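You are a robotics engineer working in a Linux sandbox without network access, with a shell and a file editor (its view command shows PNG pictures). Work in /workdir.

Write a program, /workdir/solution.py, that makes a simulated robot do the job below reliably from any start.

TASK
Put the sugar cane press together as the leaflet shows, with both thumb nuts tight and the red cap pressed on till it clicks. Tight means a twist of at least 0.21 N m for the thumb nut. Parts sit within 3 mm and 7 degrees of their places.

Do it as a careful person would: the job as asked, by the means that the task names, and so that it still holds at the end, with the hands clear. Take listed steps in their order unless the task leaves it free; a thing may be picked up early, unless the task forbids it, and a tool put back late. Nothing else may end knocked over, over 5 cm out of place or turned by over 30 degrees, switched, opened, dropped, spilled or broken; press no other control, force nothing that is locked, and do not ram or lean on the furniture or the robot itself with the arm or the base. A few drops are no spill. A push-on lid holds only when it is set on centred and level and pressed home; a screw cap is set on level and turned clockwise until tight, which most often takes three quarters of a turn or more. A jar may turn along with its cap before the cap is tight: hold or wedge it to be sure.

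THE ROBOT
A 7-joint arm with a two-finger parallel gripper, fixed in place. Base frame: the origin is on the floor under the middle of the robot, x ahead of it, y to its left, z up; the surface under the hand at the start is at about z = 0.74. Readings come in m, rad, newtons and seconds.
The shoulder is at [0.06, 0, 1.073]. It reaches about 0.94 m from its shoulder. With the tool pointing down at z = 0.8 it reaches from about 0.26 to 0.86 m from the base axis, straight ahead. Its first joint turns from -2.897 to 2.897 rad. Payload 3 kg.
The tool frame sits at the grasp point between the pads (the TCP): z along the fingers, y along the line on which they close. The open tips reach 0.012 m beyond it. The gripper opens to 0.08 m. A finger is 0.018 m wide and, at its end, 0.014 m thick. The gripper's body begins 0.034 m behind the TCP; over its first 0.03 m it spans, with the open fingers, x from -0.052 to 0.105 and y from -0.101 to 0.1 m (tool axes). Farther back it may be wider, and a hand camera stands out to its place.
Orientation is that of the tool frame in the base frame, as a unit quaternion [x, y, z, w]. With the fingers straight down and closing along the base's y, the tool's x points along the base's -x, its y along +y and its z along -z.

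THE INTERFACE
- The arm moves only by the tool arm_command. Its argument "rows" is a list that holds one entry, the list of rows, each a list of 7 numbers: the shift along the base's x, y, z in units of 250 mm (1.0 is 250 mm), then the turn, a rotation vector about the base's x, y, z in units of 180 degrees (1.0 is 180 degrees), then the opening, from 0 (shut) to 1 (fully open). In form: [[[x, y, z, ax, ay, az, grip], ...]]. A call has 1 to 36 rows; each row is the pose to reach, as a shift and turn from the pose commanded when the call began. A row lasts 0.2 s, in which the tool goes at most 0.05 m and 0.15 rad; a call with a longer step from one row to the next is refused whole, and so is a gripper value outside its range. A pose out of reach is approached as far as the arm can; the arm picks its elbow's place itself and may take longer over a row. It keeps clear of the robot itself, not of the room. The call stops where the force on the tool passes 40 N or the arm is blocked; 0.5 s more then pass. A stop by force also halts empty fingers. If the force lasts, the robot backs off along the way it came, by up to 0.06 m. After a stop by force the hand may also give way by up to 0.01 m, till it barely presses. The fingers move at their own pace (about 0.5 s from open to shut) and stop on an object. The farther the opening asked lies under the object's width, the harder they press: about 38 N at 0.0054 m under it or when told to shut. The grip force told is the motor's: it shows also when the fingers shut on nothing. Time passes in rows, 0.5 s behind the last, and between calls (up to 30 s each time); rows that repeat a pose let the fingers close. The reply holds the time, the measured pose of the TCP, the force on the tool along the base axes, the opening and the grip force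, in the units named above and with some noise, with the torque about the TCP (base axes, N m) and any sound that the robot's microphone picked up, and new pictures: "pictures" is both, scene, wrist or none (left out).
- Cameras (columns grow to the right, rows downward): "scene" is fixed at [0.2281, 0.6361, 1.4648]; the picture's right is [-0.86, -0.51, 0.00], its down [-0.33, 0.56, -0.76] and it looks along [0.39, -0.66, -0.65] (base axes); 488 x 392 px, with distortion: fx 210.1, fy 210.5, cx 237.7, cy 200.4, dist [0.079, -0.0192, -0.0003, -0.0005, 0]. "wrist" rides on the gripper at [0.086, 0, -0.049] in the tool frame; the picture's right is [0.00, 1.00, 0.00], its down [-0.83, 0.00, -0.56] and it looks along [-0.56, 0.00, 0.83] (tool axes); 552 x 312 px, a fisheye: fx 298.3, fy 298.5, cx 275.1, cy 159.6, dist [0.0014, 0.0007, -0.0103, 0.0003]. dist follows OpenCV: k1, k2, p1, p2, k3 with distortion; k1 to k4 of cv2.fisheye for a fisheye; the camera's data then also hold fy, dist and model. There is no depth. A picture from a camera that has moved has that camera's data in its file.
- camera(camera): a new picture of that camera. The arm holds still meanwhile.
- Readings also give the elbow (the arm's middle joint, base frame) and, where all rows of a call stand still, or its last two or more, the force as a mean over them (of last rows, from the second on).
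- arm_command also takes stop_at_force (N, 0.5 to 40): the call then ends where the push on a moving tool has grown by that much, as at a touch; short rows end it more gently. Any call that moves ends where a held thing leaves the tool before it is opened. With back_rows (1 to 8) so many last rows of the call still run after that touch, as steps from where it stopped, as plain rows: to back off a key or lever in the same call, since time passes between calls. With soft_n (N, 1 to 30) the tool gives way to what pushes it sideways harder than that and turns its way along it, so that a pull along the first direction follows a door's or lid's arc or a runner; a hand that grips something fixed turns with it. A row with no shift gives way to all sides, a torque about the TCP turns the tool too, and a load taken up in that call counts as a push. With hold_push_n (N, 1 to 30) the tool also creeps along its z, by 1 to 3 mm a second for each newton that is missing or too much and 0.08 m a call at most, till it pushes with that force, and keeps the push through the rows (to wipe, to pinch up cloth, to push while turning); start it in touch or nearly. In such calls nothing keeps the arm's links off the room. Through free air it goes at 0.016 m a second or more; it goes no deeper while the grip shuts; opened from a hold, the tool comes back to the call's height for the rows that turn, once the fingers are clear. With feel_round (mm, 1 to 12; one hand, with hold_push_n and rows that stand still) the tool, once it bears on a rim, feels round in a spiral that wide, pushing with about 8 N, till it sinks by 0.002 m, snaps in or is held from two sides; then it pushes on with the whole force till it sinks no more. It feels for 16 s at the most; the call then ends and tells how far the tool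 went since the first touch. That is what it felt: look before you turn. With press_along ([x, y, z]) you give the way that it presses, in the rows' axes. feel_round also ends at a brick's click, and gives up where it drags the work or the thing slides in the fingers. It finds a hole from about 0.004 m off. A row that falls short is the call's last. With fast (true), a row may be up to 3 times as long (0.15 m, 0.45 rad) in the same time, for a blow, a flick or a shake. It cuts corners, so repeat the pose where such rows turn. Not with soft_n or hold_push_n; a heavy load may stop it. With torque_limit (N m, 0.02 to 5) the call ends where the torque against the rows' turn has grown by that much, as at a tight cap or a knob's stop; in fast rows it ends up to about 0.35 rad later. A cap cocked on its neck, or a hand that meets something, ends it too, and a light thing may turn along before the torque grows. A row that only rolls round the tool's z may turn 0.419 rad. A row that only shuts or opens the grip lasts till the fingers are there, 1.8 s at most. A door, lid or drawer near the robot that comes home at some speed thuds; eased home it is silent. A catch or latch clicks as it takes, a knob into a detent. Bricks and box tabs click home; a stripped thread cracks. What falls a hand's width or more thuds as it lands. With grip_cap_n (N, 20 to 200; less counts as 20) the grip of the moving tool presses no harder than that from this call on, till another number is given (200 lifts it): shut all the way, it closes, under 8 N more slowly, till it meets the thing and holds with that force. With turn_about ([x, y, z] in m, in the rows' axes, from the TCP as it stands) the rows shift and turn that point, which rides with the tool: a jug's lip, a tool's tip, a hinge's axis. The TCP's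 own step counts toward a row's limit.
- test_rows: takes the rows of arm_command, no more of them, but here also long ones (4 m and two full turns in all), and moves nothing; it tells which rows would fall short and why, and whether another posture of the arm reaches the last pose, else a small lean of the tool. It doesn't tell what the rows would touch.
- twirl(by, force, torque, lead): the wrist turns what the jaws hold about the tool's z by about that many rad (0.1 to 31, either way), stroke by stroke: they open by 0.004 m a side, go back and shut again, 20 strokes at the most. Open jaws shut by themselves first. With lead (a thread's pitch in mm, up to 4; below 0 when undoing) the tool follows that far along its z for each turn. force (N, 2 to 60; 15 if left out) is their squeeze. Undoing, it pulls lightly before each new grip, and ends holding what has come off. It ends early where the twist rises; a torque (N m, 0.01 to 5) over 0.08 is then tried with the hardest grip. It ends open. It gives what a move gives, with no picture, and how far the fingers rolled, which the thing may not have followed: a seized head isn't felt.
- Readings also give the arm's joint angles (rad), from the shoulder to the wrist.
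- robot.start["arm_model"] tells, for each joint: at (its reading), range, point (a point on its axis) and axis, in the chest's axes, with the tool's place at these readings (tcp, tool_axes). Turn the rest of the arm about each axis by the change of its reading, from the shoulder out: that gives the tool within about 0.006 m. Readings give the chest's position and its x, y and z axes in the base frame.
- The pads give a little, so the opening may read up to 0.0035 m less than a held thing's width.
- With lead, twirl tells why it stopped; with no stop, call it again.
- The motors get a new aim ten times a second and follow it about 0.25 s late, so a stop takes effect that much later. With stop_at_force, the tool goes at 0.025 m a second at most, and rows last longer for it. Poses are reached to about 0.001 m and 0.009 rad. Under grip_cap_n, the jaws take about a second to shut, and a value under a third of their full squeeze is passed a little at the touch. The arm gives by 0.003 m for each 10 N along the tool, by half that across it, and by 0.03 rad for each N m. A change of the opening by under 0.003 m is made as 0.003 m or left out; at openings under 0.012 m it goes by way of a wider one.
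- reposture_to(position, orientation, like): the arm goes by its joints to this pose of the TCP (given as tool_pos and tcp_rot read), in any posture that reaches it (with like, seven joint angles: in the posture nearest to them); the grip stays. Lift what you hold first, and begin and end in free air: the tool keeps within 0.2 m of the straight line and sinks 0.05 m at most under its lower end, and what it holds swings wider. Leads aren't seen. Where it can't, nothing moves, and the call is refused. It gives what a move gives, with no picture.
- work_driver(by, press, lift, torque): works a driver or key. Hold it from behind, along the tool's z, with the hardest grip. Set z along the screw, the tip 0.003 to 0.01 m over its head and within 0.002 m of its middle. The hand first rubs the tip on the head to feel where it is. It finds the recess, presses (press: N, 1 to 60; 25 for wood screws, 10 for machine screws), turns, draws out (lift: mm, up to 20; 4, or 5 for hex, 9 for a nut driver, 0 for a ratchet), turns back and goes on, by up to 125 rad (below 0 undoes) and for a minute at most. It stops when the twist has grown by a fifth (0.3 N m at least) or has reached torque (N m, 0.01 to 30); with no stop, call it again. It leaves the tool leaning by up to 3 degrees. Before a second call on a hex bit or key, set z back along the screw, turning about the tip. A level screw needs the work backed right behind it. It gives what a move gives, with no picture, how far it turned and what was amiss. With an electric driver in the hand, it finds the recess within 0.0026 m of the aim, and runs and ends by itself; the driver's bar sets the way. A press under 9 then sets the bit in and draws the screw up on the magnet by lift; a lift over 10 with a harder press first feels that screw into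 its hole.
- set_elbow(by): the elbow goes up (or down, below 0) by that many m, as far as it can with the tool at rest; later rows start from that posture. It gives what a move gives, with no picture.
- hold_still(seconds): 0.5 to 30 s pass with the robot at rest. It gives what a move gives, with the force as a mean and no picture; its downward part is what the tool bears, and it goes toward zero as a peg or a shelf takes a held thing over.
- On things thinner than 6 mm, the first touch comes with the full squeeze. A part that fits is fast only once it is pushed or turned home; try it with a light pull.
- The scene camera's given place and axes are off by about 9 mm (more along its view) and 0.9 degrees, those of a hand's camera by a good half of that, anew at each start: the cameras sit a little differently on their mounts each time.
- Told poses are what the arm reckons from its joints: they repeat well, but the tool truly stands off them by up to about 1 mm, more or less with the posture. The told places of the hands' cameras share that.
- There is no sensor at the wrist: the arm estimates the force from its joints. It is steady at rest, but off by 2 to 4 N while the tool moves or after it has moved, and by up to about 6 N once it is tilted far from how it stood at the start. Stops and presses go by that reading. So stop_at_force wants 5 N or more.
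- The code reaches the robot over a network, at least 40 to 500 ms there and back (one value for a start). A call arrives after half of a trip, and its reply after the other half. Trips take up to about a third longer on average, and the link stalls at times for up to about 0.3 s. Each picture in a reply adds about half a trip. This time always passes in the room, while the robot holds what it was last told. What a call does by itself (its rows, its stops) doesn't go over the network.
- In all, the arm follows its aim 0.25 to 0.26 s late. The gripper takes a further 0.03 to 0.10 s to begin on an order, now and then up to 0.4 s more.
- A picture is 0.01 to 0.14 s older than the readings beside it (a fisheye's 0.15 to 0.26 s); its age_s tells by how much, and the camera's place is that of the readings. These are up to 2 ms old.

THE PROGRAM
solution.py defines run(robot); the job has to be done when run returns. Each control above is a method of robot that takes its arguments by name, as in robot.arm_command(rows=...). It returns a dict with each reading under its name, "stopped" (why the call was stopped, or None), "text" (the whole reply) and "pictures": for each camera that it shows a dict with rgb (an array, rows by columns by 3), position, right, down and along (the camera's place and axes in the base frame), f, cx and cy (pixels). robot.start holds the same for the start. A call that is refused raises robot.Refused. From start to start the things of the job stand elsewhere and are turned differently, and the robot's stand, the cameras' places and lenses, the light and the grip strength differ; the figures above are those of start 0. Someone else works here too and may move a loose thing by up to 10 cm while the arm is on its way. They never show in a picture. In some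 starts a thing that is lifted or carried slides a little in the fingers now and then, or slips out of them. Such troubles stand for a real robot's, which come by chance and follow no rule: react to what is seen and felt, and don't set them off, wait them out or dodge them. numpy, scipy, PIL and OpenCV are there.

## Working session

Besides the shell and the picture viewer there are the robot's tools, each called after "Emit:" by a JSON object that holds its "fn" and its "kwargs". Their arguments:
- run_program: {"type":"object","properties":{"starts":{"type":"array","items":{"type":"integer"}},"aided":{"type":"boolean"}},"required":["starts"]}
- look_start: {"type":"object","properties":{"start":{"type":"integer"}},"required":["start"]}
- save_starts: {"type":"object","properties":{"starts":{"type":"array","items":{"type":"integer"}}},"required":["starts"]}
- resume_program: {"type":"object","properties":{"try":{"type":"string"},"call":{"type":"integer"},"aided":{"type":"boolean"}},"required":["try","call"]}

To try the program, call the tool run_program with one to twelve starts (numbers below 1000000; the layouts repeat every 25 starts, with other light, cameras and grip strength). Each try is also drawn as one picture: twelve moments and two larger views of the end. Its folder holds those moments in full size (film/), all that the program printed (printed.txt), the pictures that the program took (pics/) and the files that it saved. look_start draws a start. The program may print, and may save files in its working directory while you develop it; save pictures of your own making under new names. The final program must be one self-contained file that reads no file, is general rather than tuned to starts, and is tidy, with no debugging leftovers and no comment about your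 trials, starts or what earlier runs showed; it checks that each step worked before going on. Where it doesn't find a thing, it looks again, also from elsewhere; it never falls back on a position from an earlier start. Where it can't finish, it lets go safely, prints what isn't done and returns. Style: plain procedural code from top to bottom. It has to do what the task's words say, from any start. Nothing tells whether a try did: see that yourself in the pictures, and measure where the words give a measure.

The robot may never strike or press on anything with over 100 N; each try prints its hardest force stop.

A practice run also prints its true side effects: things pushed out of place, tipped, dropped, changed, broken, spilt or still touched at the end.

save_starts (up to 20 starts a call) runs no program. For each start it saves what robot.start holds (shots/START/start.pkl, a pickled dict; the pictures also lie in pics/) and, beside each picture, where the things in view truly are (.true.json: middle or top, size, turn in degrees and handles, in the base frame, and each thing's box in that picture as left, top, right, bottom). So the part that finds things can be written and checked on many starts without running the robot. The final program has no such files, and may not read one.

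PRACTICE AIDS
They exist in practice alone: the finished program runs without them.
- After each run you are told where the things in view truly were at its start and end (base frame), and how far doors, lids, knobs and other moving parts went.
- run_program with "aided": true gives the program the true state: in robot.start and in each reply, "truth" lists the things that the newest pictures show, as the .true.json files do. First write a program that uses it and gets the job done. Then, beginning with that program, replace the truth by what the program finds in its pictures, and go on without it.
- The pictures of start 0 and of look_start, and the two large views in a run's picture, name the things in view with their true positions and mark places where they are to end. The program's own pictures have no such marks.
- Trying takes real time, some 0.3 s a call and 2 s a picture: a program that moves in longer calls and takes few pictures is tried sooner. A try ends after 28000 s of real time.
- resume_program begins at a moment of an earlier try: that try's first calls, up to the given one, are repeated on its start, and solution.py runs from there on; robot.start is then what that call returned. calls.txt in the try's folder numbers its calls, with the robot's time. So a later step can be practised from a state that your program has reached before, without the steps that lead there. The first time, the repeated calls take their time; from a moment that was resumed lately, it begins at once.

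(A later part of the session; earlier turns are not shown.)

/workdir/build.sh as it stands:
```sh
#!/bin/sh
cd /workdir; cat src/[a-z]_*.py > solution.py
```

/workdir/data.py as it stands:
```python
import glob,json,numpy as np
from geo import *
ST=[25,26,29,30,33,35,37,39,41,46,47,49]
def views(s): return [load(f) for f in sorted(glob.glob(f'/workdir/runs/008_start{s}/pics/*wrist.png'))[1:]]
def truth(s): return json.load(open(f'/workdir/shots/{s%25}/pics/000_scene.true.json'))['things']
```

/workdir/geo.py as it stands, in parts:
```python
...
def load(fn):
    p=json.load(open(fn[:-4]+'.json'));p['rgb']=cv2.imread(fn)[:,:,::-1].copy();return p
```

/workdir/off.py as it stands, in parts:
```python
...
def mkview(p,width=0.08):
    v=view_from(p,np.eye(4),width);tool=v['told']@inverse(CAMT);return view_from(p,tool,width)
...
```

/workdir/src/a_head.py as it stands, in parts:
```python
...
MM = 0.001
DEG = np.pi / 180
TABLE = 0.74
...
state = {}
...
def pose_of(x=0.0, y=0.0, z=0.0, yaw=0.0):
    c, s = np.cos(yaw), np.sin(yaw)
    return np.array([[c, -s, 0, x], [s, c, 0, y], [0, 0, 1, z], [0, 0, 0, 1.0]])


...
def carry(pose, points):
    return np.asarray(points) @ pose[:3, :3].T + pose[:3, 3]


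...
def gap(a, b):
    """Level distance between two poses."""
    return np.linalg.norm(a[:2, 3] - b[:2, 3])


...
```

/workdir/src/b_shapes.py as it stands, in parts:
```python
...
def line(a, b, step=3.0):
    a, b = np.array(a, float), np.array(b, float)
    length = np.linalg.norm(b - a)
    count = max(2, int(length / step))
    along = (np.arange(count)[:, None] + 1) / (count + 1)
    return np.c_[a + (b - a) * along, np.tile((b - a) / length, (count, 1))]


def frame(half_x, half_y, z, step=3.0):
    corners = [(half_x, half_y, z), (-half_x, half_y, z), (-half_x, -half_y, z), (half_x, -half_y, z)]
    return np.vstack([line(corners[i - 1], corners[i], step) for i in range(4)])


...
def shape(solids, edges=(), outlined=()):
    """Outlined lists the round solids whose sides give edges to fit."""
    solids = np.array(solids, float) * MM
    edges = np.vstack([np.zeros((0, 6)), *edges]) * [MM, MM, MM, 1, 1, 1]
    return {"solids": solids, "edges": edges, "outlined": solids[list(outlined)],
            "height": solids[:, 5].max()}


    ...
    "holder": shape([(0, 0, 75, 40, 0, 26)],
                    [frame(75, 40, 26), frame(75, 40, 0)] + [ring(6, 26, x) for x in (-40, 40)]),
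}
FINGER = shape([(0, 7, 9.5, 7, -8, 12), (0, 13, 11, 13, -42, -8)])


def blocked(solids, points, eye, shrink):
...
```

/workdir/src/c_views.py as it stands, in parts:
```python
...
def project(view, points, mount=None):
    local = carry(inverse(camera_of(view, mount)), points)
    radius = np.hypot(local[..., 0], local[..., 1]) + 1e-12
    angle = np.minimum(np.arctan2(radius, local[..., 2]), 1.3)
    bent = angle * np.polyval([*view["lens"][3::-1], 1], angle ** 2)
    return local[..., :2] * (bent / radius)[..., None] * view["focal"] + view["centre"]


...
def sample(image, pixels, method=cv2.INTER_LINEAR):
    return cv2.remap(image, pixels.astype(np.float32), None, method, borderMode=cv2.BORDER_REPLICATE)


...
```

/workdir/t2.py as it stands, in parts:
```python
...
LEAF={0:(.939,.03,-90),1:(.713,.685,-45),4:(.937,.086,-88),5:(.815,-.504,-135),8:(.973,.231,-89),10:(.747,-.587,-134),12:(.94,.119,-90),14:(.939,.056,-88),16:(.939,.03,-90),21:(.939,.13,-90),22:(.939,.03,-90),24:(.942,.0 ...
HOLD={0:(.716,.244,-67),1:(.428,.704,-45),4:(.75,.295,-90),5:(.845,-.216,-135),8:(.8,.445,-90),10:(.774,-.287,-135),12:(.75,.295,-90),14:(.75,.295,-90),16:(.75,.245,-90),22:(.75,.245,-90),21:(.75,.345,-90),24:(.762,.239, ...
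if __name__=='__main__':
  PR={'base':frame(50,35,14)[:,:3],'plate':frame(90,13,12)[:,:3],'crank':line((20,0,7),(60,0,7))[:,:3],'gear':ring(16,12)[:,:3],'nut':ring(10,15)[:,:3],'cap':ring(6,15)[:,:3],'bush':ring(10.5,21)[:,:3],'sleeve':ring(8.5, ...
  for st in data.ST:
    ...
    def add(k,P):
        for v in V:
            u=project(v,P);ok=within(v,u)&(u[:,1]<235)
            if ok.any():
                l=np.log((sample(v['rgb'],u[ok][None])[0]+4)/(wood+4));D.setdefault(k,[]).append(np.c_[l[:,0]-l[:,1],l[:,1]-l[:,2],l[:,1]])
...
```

```bash
cd /workdir; python3 - <<'E'
p='src/b_shapes.py';t=open(p).read()
t=t.replace('''for x in (-40, 40)]),
}''','''for x in (-40, 40)]),
    "leaflet": shape([(0, 6.5 * k, 214, 90 - 6.5 * k, 19 * k, 19 * k + 19) for k in range(14)]),
}
LEAFLET_RIM = shape([(0, 0, 1, 1, 0, 1)], [line((-212, -89, 3), (212, -89, 3), 6)]
                    + [line((x, -89, 3), (x, 86, 264), 6) for x in (-212, 212)])''')
open(p,'w').write(t)
E
cat > src/d_find.py <<'E'

# ---------------------------------------------------------------- finding things by colour
# Colours are logarithms relative to the bench's wood: red over green, green over blue, brightness.

COLOURS = {
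    "wood": ((-0.09, 0.09), (-0.13, 0.15), (-9, 9)),
    "green": ((-0.9, -0.38), (-0.27, 0.05), (-9, 0.3)),
    "red": ((0.45, 9), (-9, 0.1), (-9, 9)),
    "brass": ((-0.17, 0.12), (0.22, 9), (-9, 9)),
    "brown": ((0.1, 0.5), (-0.02, 9), (-9, 9)),
    "grey": ((-0.38, -0.08), (-9, -0.15), (-1.0, 9)),
    "black": ((-0.36, 0.2), (-9, 0.15), (-9, -0.7)),
    "steel": ((-0.38, -0.08), (-9, -0.15), (-9, 9)),
}
CELL = 2 * MM


def disc(inner, outer, x=0.0):
    grid = np.mgrid[-outer:outer + 0.1, -outer:outer + 0.1].reshape(2, -1).T
    radius = np.linalg.norm(grid, axis=1)
    return grid[(radius >= inner) & (radius <= outer)] + (x, 0)


def patch(half_x, half_y, x=0.0, y=0.0):
    return np.mgrid[-half_x:half_x + 0.1:1.5, -half_y:half_y + 0.1:1.5].reshape(2, -1).T + (x, y)


def border(half_x, half_y, x=0.0):
    return np.vstack([frame(half_x + d, half_y + d, 0, 1.5)[:, :2] for d in (0, 2, 4, 6)]) + (x, 0)


def roller_marks(band):
    return [("brown", 32, disc(0, 18), disc(30, 38)), ("brown", 58, disc(0, 18), disc(30, 38)),
            (band, 73, disc(19, 23), None, 4)]


def lying_marks(band):
    return [("brown", 24, patch(20, 17, 46), np.vstack([patch(20, 3, 46, y) for y in (-32, 32)])),
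            (band, 36, patch(2, 14, 19), None, 3), (band, 36, patch(2, 14, 73), None, 3)]


# Each mark: colour, height, where it shows, where it does not, and a gain for faint marks.
MARKS = {
    "bush": [("brass", 20, disc(8, 13), disc(18, 26))],
    "short roller": roller_marks("steel"),
    "drive roller": roller_marks("red"),
    "lying short roller": lying_marks("steel"),
    "lying drive roller": lying_marks("red"),
    "sleeve": [("grey", 72, disc(7, 10), np.vstack([disc(14, 19), np.repeat(disc(0, 3), 4, axis=0)]))],
    "plate": [("green", 10, patch(94, 17), border(103, 26))],
    "nut": [("black", 12, disc(0, 13), disc(20, 27)), ("wood", 5, disc(20, 27), None, 2)],
    "gear": [("steel", 12, disc(7, 21), disc(32, 40)), ("steel", 12, disc(17, 21), None)],
    "crank": [("green", 8, np.vstack([disc(5, 11), patch(26, 6, 38)]), border(50, 18, 34), 1.3),
              ("brown", 40, disc(0, 7, 85), disc(18, 24, 85), 1.3)],
    "cap": [("red", 11, disc(0, 9), disc(16, 22))],
    "holder": [("wood", 26, np.vstack([disc(10, 30, x) for x in (-40, 40)]), None)]
              + [("black", 26, disc(0, 3, x), disc(10, 14, x), 1.5) for x in (-40, 40)],
    "leaflet": [("grey", 3, patch(205, 12, 0, -74), patch(205, 8, 0, -102)),
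                ("grey", 3, patch(205, 12, 0, -74), np.vstack([patch(12, 8, x, -80) for x in (-234, 234)]))],
}
TURN_STEPS = {"plate": (180, 5), "crank": (360, 5), "holder": (180, 4), "leaflet": (360, 3),
              "lying short roller": (360, 7.5), "lying drive roller": (360, 7.5)}


def learn_wood(views, base):
    around = carry(base, frame(135, 100, 0)[:, :3] * MM)
    colours = [sample(view["rgb"], project(view, around)[None])[0] for view in views]
    state["wood"] = np.median(np.vstack(colours), axis=0)


def colour_maps(view):
    """How much each pixel is of each colour; 'clear' is 0 where the fingers show."""
    if "colours" not in view:
        red, green, blue = np.moveaxis(np.log((view["rgb"] + 4) / (state["wood"] + 4)), -1, 0)
        clear = np.zeros(red.shape, np.float32)
        clear[2:-2, 2:-2] = 1
        corners = np.vstack([frame(13, 16, z, 8)[:, :3] + (0, y, 0) for z, y in ((14, 13), (-20, 15))]) * MM
        for _, finger in view["fingers"]:
            cv2.fillConvexPoly(clear, cv2.convexHull(project(view, carry(finger, corners)).astype(np.int32)), 0)
        view["colours"] = {"clear": clear}
        for name, limits in COLOURS.items():
            inside = [np.minimum(value - low, high - value) for value, (low, high) in zip((red - green, green - blue, green), limits)]
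            view["colours"][name] = (np.clip(0.5 + np.min(inside, axis=0) / 0.08, 0, 1) * clear).astype(np.float32)
    return view["colours"]


def slice_at(area, z):
    """The colours on the level z millimetres over the bench, as a mean over the area's pictures."""
    if z not in area["slices"]:
        points = np.dstack([area["grid"], np.full(area["grid"].shape[:2], TABLE + z * MM)])
        sums = {}
        for view in area["views"]:
            pixels = project(view, points).astype(np.float32)
            for name, image in colour_maps(view).items():
                sums[name] = sums.get(name, 0) + sample(image, pixels)
        area["slices"][z] = {name: total / np.maximum(sums["clear"], 0.5) for name, total in sums.items()}
    return area["slices"][z]


def area_of(views, centre, half):
    steps = np.arange(-half, half, CELL)
    return {"views": views, "slices": {}, "grid": np.dstack(np.meshgrid(centre[0] + steps, centre[1] + steps))}


def stencil(inside, outside, yaw):
    groups = [(inside, 1.0)] + ([] if outside is None else [(outside, -1.0)])
    reach = int(max(np.linalg.norm(points, axis=1).max() for points, _ in groups) * MM / CELL) + 2
    kernel = np.zeros((2 * reach + 1, 2 * reach + 1), np.float32)
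    for points, sign in groups:
        cells = np.rint(points @ pose_of(yaw=yaw)[:2, :2].T * MM / CELL).astype(int) + reach
        np.add.at(kernel, (cells[:, 1], cells[:, 0]), sign / len(points))
    return kernel


def candidates(area, kind, count, least=0.25):
    """The places in the area that look most like the kind of thing, as (score, pose), best first."""
    span, step = TURN_STEPS.get(kind, (1, 1))
    best = np.full(area["grid"].shape[:2], -1.0, np.float32)
    turn = np.zeros_like(best)
    for yaw in np.arange(0, span, step) * DEG:
        scores = [cv2.filter2D(slice_at(area, z)[colour], -1, stencil(inside, outside, yaw),
                               borderType=cv2.BORDER_CONSTANT) * (gain[0] if gain else 1)
                  for colour, z, inside, outside, *gain in MARKS[kind]]
        score = 0.7 * np.minimum(np.min(scores, axis=0), 1) + 0.3 * np.mean(np.minimum(scores, 1), axis=0)
        turn[score > best] = yaw
        best = np.maximum(best, score)
    best[np.linalg.norm(area["grid"], axis=2) > 1.05] = -1
    found = []
    while len(found) < count and best.max() > least:
        row, column = np.unravel_index(best.argmax(), best.shape)
        found.append((float(best[row, column]), pose_of(*area["grid"][row, column], TABLE, turn[row, column])))
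        cv2.circle(best, (int(column), int(row)), int(0.026 / CELL), -1, -1)
    return found

E
./build.sh; cat > t3.py <<'E'
from off import *
from t2 import LEAF,HOLD
cal=pickle.load(open('cal.pkl','rb'));R={}
for st in data.ST:
    V=[mkview(p) for p in data.views(st)];state['mount'],b=cal[st];learn_wood(V[-4:],b);t0=time.time()
    T=list(map(tpose,data.truth(st)))
    for k,d in(('holder',HOLD),('leaflet',LEAF)):
        x,y,a=d[st%25];T=[t for t in T if t[0]!=k]+[(k,pose_of(x,y,TABLE,a*DEG))]
    A=area_of(V,b[:2,3],0.66)
    for k in MARKS:
        tr=[P for n,P in T if n==k]
        if 'lying' in k: tr=[P@pose_of(0,0,0) for P in tr]
        C=candidates(A,k,len(tr)+2,0.0);r=R.setdefault(k,([],[],[]))
        hit=0
        for sc,P in C:
            d=min([gap(P,q) for q in tr]+[9])
            if d<(0.07 if 'lying' in k else 0.02): r[0].append((round(sc,2),st,round(d*1000)));hit+=1
            else:
                n=min(T,key=lambda t:gap(t[1],P));r[1].append((round(sc,2),st,n[0],round(gap(n[1],P)*1000)))
        if hit<len(tr): r[2].append(st)
    print(st,round(time.time()-t0,1),end='; ')
print()
for k,r in R.items(): print(k,'TRUE low',sorted(r[0])[:4],'maxd',max([x[2] for x in r[0]]+[0]),'\n     FALSE',sorted(r[1])[::-1][:5],'missed',r[2])
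E
python3 t3.py
```

```text
Still running in the background as job /tmp/bash_jobs.1000/fc4d42877fa7 (pid 1851).
```

```bash
cat /tmp/bash_jobs.1000/fc4d42877fa7/stdout | tail -50; cat /tmp/bash_jobs.1000/fc4d42877fa7/rc 2>/dev/null; ps aux | grep python | head; cd /workdir; ls; wc -l src/*
```

```text
agent     1885  0.0  0.0   4320  2652 ?        S    09:55   0:00 grep python
build.sh
cal.pkl
crop.py
data.py
geo.py
he0.npy
he0b.npy
he3.npy
lib0.py
m1.py
m2.py
m3.py
mont.py
off.py
pics
runs
shots
solution.py
src
start0
t1.py
t2.py
t3.py
tab.py
   64 src/a_head.py
  123 src/b_shapes.py
  176 src/c_views.py
  134 src/d_find.py
  497 total
```

```bash
cd /workdir; cat src/a_head.py src/b_shapes.py src/c_views.py
```

```text
"""Assembles the sugar cane press as its leaflet shows.

The hand camera is calibrated on the press base, the bench is surveyed, and each part is
then looked at closely, picked up, measured in the hand and set in its place by touch.
Lengths are in metres unless a table says millimetres; a pose is a 4 x 4 matrix.
"""
import cv2
import numpy as np
from scipy.optimize import least_squares
from scipy.spatial.transform import Rotation

MM = 0.001
DEG = np.pi / 180
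TABLE = 0.74
UP = np.array([0.0, 0.0, 1.0])

state = {}


# ---------------------------------------------------------------- poses

def pose_of(x=0.0, y=0.0, z=0.0, yaw=0.0):
    c, s = np.cos(yaw), np.sin(yaw)
    return np.array([[c, -s, 0, x], [s, c, 0, y], [0, 0, 1, z], [0, 0, 0, 1.0]])


def turned(vector):
    pose = np.eye(4)
    pose[:3, :3] = Rotation.from_rotvec(vector).as_matrix()
    return pose


def shifted(pose, by):
    return pose_of(*by) @ pose


def inverse(pose):
    return np.linalg.inv(pose)


def carry(pose, points):
    return np.asarray(points) @ pose[:3, :3].T + pose[:3, 3]


def yaw_of(pose):
    return np.arctan2(pose[1, 0], pose[0, 0])


def azimuth(point):
    return np.arctan2(point[1], point[0])


def wrap(angle, period=2 * np.pi):
    return (angle + period / 2) % period - period / 2


def gap(a, b):
    """Level distance between two poses."""
    return np.linalg.norm(a[:2, 3] - b[:2, 3])


def turn_between(a, b):
    return Rotation.from_matrix(b[:3, :3] @ a[:3, :3].T).as_rotvec()


# ---------------------------------------------------------------- shapes (millimetres)
# A solid is (x, y, half x, half y, bottom, top); a half y of 0 makes it round.
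# An edge is an array of points with their directions. Each part stands on its origin.

def ring(radius, z, x=0.0):
    a = np.linspace(0, 2 * np.pi, int(np.clip(radius * 4, 20, 60)), endpoint=False)
    return np.c_[x + radius * np.cos(a), radius * np.sin(a), z + 0 * a, -np.sin(a), np.cos(a), 0 * a]


def line(a, b, step=3.0):
    a, b = np.array(a, float), np.array(b, float)
    length = np.linalg.norm(b - a)
    count = max(2, int(length / step))
    along = (np.arange(count)[:, None] + 1) / (count + 1)
    return np.c_[a + (b - a) * along, np.tile((b - a) / length, (count, 1))]


def frame(half_x, half_y, z, step=3.0):
    corners = [(half_x, half_y, z), (-half_x, half_y, z), (-half_x, -half_y, z), (half_x, -half_y, z)]
    return np.vstack([line(corners[i - 1], corners[i], step) for i in range(4)])


def posts(half_x, half_y, bottom, top, step=2.0):
    return np.vstack([line((i * half_x, j * half_y, bottom), (i * half_x, j * half_y, top), step)
                      for i in (-1, 1) for j in (-1, 1)])


def teeth(z):
    flanks = [line((20.5, side * 2.7, z), (27.3, side * 1.5, z), 1.3) for side in (-1, 1)]
    flanks = np.vstack(flanks + [line((27.5, -1.2, z), (27.5, 1.2, z))])
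    turns = [pose_of(yaw=30 * k * DEG) for k in range(12)]
    return np.vstack([np.c_[carry(t, flanks[:, :3]), carry(t, flanks[:, 3:])] for t in turns])


def shape(solids, edges=(), outlined=()):
    """Outlined lists the round solids whose sides give edges to fit."""
    solids = np.array(solids, float) * MM
    edges = np.vstack([np.zeros((0, 6)), *edges]) * [MM, MM, MM, 1, 1, 1]
    return {"solids": solids, "edges": edges, "outlined": solids[list(outlined)],
            "height": solids[:, 5].max()}


def roller_shape(square_top, top):
    solids = [(0, 0, 5.5, 0, 0, 16), (0, 0, 22, 0, 16, 76), (0, 0, 5.5, 0, 76, 93),
              (0, 0, 4, 4, 93, square_top), (0, 0, 3.6, 0, square_top, top)]
    edges = [ring(22, z) for z in (16, 22, 70, 76)]
    edges += [ring(5.5, 0), posts(4, 4, 94, square_top - 1), frame(4, 4, square_top, 1.2)]
    return shape(solids, edges, (0, 1, 4) if top > square_top else (0, 1))


SOCKET_X, STUD_X = 24, 80
RIM = 25
SHAPES = {
    "base": shape(
        [(0, 0, 105, 60, 0, 14), (0, 58, 105, 2, 0, RIM), (0, -58, 105, 2, 0, RIM), (0, -74, 16, 14, 0, RIM)]
        + [solid for side in (-1, 1) for solid in (
            (side * 103, 0, 2, 60, 0, RIM), (side * SOCKET_X, 0, 16, 0, 0, RIM),
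            (side * STUD_X, 0, 12, 0, 0, 27), (side * STUD_X, 0, 4, 0, 0, 134))],
        [edge[(np.abs(edge[:, 0]) > 19) | (edge[:, 1] > 0)]
         for edge in (frame(105, 60, RIM, 4), frame(100.7, 55.7, RIM, 4))]
        + [ring(radius, RIM, side * SOCKET_X) for side in (-1, 1) for radius in (16.1, 9.3)]),
    "bush": shape([(0, 0, 9, 0, 0, 9), (0, 0, 14, 0, 9, 21)],
                  [ring(14, 21), ring(14, 9), ring(6.9, 21), ring(9, 0)], [1]),
    "short roller": roller_shape(116, 116),
    "drive roller": roller_shape(130, 142),
    "sleeve": shape([(0, 0, 11, 0, 0, 72)], [ring(11, 72), ring(11, 72), ring(5.8, 72)], [0]),
    "plate": shape([(0, 0, 97, 20, 0, 12)],
                   [frame(97, 20, 12), frame(97, 20, 0)]
                   + [ring(radius, 12, side * x) for side in (-1, 1)
                      for radius, x in ((6.4, SOCKET_X), (4.8, STUD_X))]),
    "nut": shape([(0, 0, 14.6, 0, 0, 15)], [ring(14.4, 15), ring(4.1, 15), ring(14.4, 0)], [0]),
    "gear": shape([(0, 0, 20, 0, 0, 12), (0, 0, 12, 0, 12, 24)],
                  [teeth(12), ring(12, 24), frame(4.4, 4.4, 24, 0.8)], [1]),
    "crank": shape([(0, 0, 12, 0, 0, 14), (45, 0, 45, 8, 0, 7), (85, 0, 9, 0, 7, 62)],
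                   [ring(12, 14), frame(4.4, 4.4, 14, 0.8)]
                   + [line((13, y, z), (78, y, z)) for y in (-8, 8) for z in (0, 7)], [0]),
    "cap": shape([(0, 0, 11, 0, 0, 16)], [ring(11, 0), ring(10.4, 16.4)], [0]),
    "holder": shape([(0, 0, 75, 40, 0, 26)],
                    [frame(75, 40, 26), frame(75, 40, 0)] + [ring(6, 26, x) for x in (-40, 40)]),
    "leaflet": shape([(0, 6.5 * k, 214, 90 - 6.5 * k, 19 * k, 19 * k + 19) for k in range(14)]),
}
LEAFLET_RIM = shape([(0, 0, 1, 1, 0, 1)], [line((-212, -89, 3), (212, -89, 3), 6)]
                    + [line((x, -89, 3), (x, 86, 264), 6) for x in (-212, 212)])
FINGER = shape([(0, 7, 9.5, 7, -8, 12), (0, 13, 11, 13, -42, -8)])


def blocked(solids, points, eye, shrink):
    """Which of the points the solids hide from the eye, all in the solids' frame."""
    way = eye - points + 1e-12
    hidden = np.zeros(len(points), bool)
    for x, y, half_x, half_y, bottom, top in solids:
        offset = points - (x, y, (bottom + top) / 2)
        half = np.array([half_x, half_y or half_x, (top - bottom) / 2]) - shrink
        a, b = (-half - offset) / way, (half - offset) / way
        enter, leave = np.minimum(a, b).max(1), np.maximum(a, b).min(1)
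        if not half_y:
            square = (way[:, :2] ** 2).sum(1)
            middle = -(way[:, :2] * offset[:, :2]).sum(1) / square
            spread = middle ** 2 - ((offset[:, :2] ** 2).sum(1) - half[0] ** 2) / square
            root = np.sqrt(np.maximum(spread, 0))
            enter, leave = np.maximum(enter, middle - root), np.minimum(leave, middle + root)
        hidden |= (leave > np.maximum(enter, 0)) & (enter < 1) & (half[2] > 0)
    return hidden


def edges_seen(form, pose, eye, others):
    """The shape's edges, in its own frame, that the eye sees past it and the other things."""
    local = carry(inverse(pose), eye)
    edges = [form["edges"]]
    for x, y, radius, _, bottom, top in form["outlined"]:
        to_eye = local[:2] - (x, y)
        spread = np.arccos(min(1.0, radius / np.linalg.norm(to_eye)))
        for angle in azimuth(to_eye) + np.array([-spread, spread]):
            foot = (x + radius * np.cos(angle), y + radius * np.sin(angle))
            edges.append(line((*foot, bottom), (*foot, top), 2 * MM))
    edges = np.vstack(edges)
    edges = edges[~blocked(form["solids"], edges[:, :3], local, 0.35 * MM)]
    for other, where in others:
        back = inverse(where)
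        edges = edges[~blocked(other["solids"], carry(back @ pose, edges[:, :3]), carry(back, eye), -0.7 * MM)]
    return edges


# ---------------------------------------------------------------- pictures

def view_from(picture, tool, width):
    camera = np.eye(4)
    camera[:3] = np.array([picture[key] for key in ("right", "down", "along", "position")]).T
    camera[:3, :3] = Rotation.from_matrix(camera[:3, :3]).as_matrix()
    fingers = [(FINGER, tool @ pose_of(yaw=turn) @ pose_of(y=width / 2)) for turn in (0, np.pi)]
    return {"told": camera, "tool": tool, "fingers": fingers, "lens": np.array(picture["dist"]),
            "focal": np.array([picture["f"], picture["fy"]]), "centre": np.array([picture["cx"], picture["cy"]]),
            "rgb": cv2.GaussianBlur(picture["rgb"].astype(np.float32), (0, 0), 0.7)}


def camera_of(view, mount=None):
    mount = state["mount"] if mount is None else mount
    return view["told"] @ pose_of(*mount[:3]) @ turned(mount[3:])


def project(view, points, mount=None):
    local = carry(inverse(camera_of(view, mount)), points)
    radius = np.hypot(local[..., 0], local[..., 1]) + 1e-12
    angle = np.minimum(np.arctan2(radius, local[..., 2]), 1.3)
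    bent = angle * np.polyval([*view["lens"][3::-1], 1], angle ** 2)
    return local[..., :2] * (bent / radius)[..., None] * view["focal"] + view["centre"]


def unproject(view, pixel, z):
    """The point at height z that shows at the pixel."""
    flat = (np.asarray(pixel) - view["centre"]) / view["focal"]
    bent = angle = np.linalg.norm(flat) + 1e-12
    for _ in range(5):
        angle = bent / np.polyval([*view["lens"][3::-1], 1], angle ** 2)
    camera = camera_of(view)
    ray = camera[:3, :3] @ np.r_[flat / bent * np.sin(angle), np.cos(angle)]
    return camera[:3, 3] + ray * (z - camera[2, 3]) / min(ray[2], -1e-3)


def within(view, pixels, margin=3):
    size = np.array(view["rgb"].shape[1::-1])
    return ((pixels > margin) & (pixels < size - 1 - margin)).all(-1)


def sample(image, pixels, method=cv2.INTER_LINEAR):
    return cv2.remap(image, pixels.astype(np.float32), None, method, borderMode=cv2.BORDER_REPLICATE)


def match_edges(view, form, pose, reach, others=()):
    """Finds the picture's edge near each seen edge point, up to reach pixels across it."""
    edges = edges_seen(form, pose, camera_of(view)[:3, 3], [*view["fingers"], *others])
    pixels = project(view, carry(pose, edges[:, :3]))
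    along = project(view, carry(pose, edges[:, :3] + 1e-4 * edges[:, 3:])) - pixels
    along /= np.linalg.norm(along, axis=1)[:, None] + 1e-12
    inside = within(view, pixels)
    points, pixels, along = edges[inside, :3], pixels[inside], along[inside]
    across = along[:, ::-1] * (1, -1)
    if not len(points):
        return points, pixels, across, np.zeros(0)
    steps = np.arange(-reach - 1, reach + 1.01, 0.5)
    path = pixels[:, None] + steps[:, None] * across[:, None]
    profile = sum(sample(view["rgb"], path + k * along[:, None], cv2.INTER_CUBIC) for k in (-1, 0, 1)) / 3
    slope = np.linalg.norm(profile[:, 2:] - profile[:, :-2], axis=2)
    left, middle, right, steps = slope[:, :-2], slope[:, 1:-1], slope[:, 2:], steps[2:-2]
    peaks = np.sqrt(middle) * (middle >= left) * (middle >= right) * np.exp(-0.5 * (steps / reach) ** 2)
    best = np.arange(len(points)), peaks.argmax(1)
    left, middle, right = left[best], middle[best], right[best]
    offset = steps[best[1]] + 0.25 * (left - right) / np.minimum(left - 2 * middle + right, -1e-6)
    weight = np.clip((middle - 3) / 9, 0, 1) * (peaks[best] > 0)
    return points, pixels + np.clip(offset, -reach, reach)[:, None] * across, across, weight


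def misses(view, match, pose, mount=None):
    points, pixels, across, _ = match
    return ((project(view, carry(pose, points), mount) - pixels) * across).sum(1)


def fit(form, pose, views, slack, reaches=(4, 2.5, 1.5, 1.5), others=()):
    """Refines a pose on the pictures' edges; returns it with the share of edges that agree.

    Slack tells how far the pose may be off along and about its own axes; 0 holds an axis fixed.
    """
    slack = np.array(slack, float)
    free = np.flatnonzero(slack)

    def moved(values):
        step = np.zeros(6)
        step[free] = values * slack[free]
        return pose @ pose_of(*step[:3]) @ turned(step[3:])

    def errors(values):
        now = moved(values)
        return np.concatenate([misses(v, m, now) * np.sqrt(m[3]) for v, m in zip(views, matches)] + [values * 0.5])

    values = np.zeros(len(free))
    for reach in reaches:
        matches = [match_edges(view, form, moved(values), reach, others) for view in views]
        values = least_squares(errors, values, loss="cauchy", f_scale=0.3 * reach, max_nfev=8).x
    pose = moved(values)
    agree = np.concatenate([m[3] * (np.abs(misses(v, m, pose)) < 0.8) for v, m in zip(views, matches)])
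    return pose, agree.sum() / (len(agree) + 10)


ON_TABLE = (10 * MM, 10 * MM, 0, 0, 0, 0.2)


# ---------------------------------------------------------------- the base and the camera's mount

def red_rings(view):
    """Pixels of the red patches that are about as large as the base's red socket."""
    red, green, blue = np.moveaxis(view["rgb"] + 4, -1, 0)
    mask = ((red / green > 1.5) & (red / green > 1.3 * green / blue)).astype(np.uint8)
    outlines, _ = cv2.findContours(mask, cv2.RETR_EXTERNAL, cv2.CHAIN_APPROX_NONE)
    found = []
    for outline in outlines:
        moments = cv2.moments(cv2.convexHull(outline))
        if moments["m00"] > 30:
            pixel = np.array([moments["m10"], moments["m01"]]) / moments["m00"]
            distance = np.linalg.norm(unproject(view, pixel, TABLE + RIM * MM) - view["told"][:3, 3])
            width = np.sqrt(moments["m00"] * 4 / np.pi) * distance / view["focal"][0]
            if 24 * MM < width < 42 * MM and within(view, pixel, 18 * MM * view["focal"][0] / distance):
                found.append(pixel)
    return found


def spot_base(view):
    """The base's rough pose from one picture: a red socket in a green tray. Returns score, pose, pixel."""
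    red, green, blue = np.moveaxis(view["rgb"] + 4, -1, 0)
    painted = ((green > 1.05 * red) & (green > 1.03 * blue)).astype(np.float32)
    inner, outer = [frame(105 + d, 60 + d, RIM - 5, 8)[:, :3] * MM for d in (-10, 14)]
    best = (0.0, None, None)
    for pixel in red_rings(view):
        socket = unproject(view, pixel, TABLE + (RIM - 2) * MM)
        for yaw in np.arange(0, 360, 3) * DEG:
            pose = pose_of(socket[0], socket[1], TABLE, yaw) @ pose_of(-SOCKET_X * MM)
            inside, outside = [project(view, carry(pose, points)) for points in (inner, outer)]
            score = ((sample(painted, inside[None])[0] * within(view, inside)).mean()
                     - sample(painted, outside[None]).mean())
            if score > best[0]:
                best = (score, pose, pixel)
    return best


def calibrate(views):
    """Finds how the hand camera sits on its mount, and the base's pose; None without enough sightings."""
    state["mount"] = np.zeros(6)
    sightings = [(view, *spot_base(view)) for view in views]
    sightings = [s for s in sightings if s[1] > 0.55]
    if len(sightings) < 4:
        return None
    newest = sightings[-1][2]
    sightings = [s for s in sightings if gap(s[2], newest) < 0.05]
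    views = [s[0] for s in sightings]
    usual = np.array([8 * MM] * 3 + [0.012] * 3)

    def socket_errors(x):
        socket = (x[6], x[7], TABLE + (RIM - 2) * MM)
        return np.concatenate([project(s[0], socket, x[:6]) - s[3] for s in sightings] + [x[:6] / usual])

    start = np.r_[np.zeros(6), carry(newest, (SOCKET_X * MM, 0, 0))[:2]]
    x = least_squares(socket_errors, start, x_scale=0.01, loss="soft_l1").x
    state["mount"] = x[:6]
    yaw = yaw_of(newest) + np.median([wrap(yaw_of(s[2]) - yaw_of(newest)) for s in sightings])
    base = pose_of(x[6], x[7], TABLE, yaw) @ pose_of(-SOCKET_X * MM)
    base, _ = fit(SHAPES["base"], base, views, ON_TABLE, (5, 3, 2))

    def edge_errors(x):
        pose = pose_of(x[6], x[7], TABLE, x[8])
        return np.concatenate([misses(v, m, pose, x[:6]) * np.sqrt(m[3]) for v, m in zip(views, matches)]
                              + [x[:6] / usual])

    x = np.r_[state["mount"], base[:2, 3], yaw_of(base)]
    for reach in (3, 3, 3, 2, 2, 2, 1.5, 1.5):
        matches = [match_edges(view, SHAPES["base"], base, reach) for view in views]
        x = least_squares(edge_errors, x, x_scale=0.01, loss="cauchy", f_scale=0.3 * reach, max_nfev=10).x
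        state["mount"], base = x[:6], pose_of(x[6], x[7], TABLE, x[8])
    return base
```

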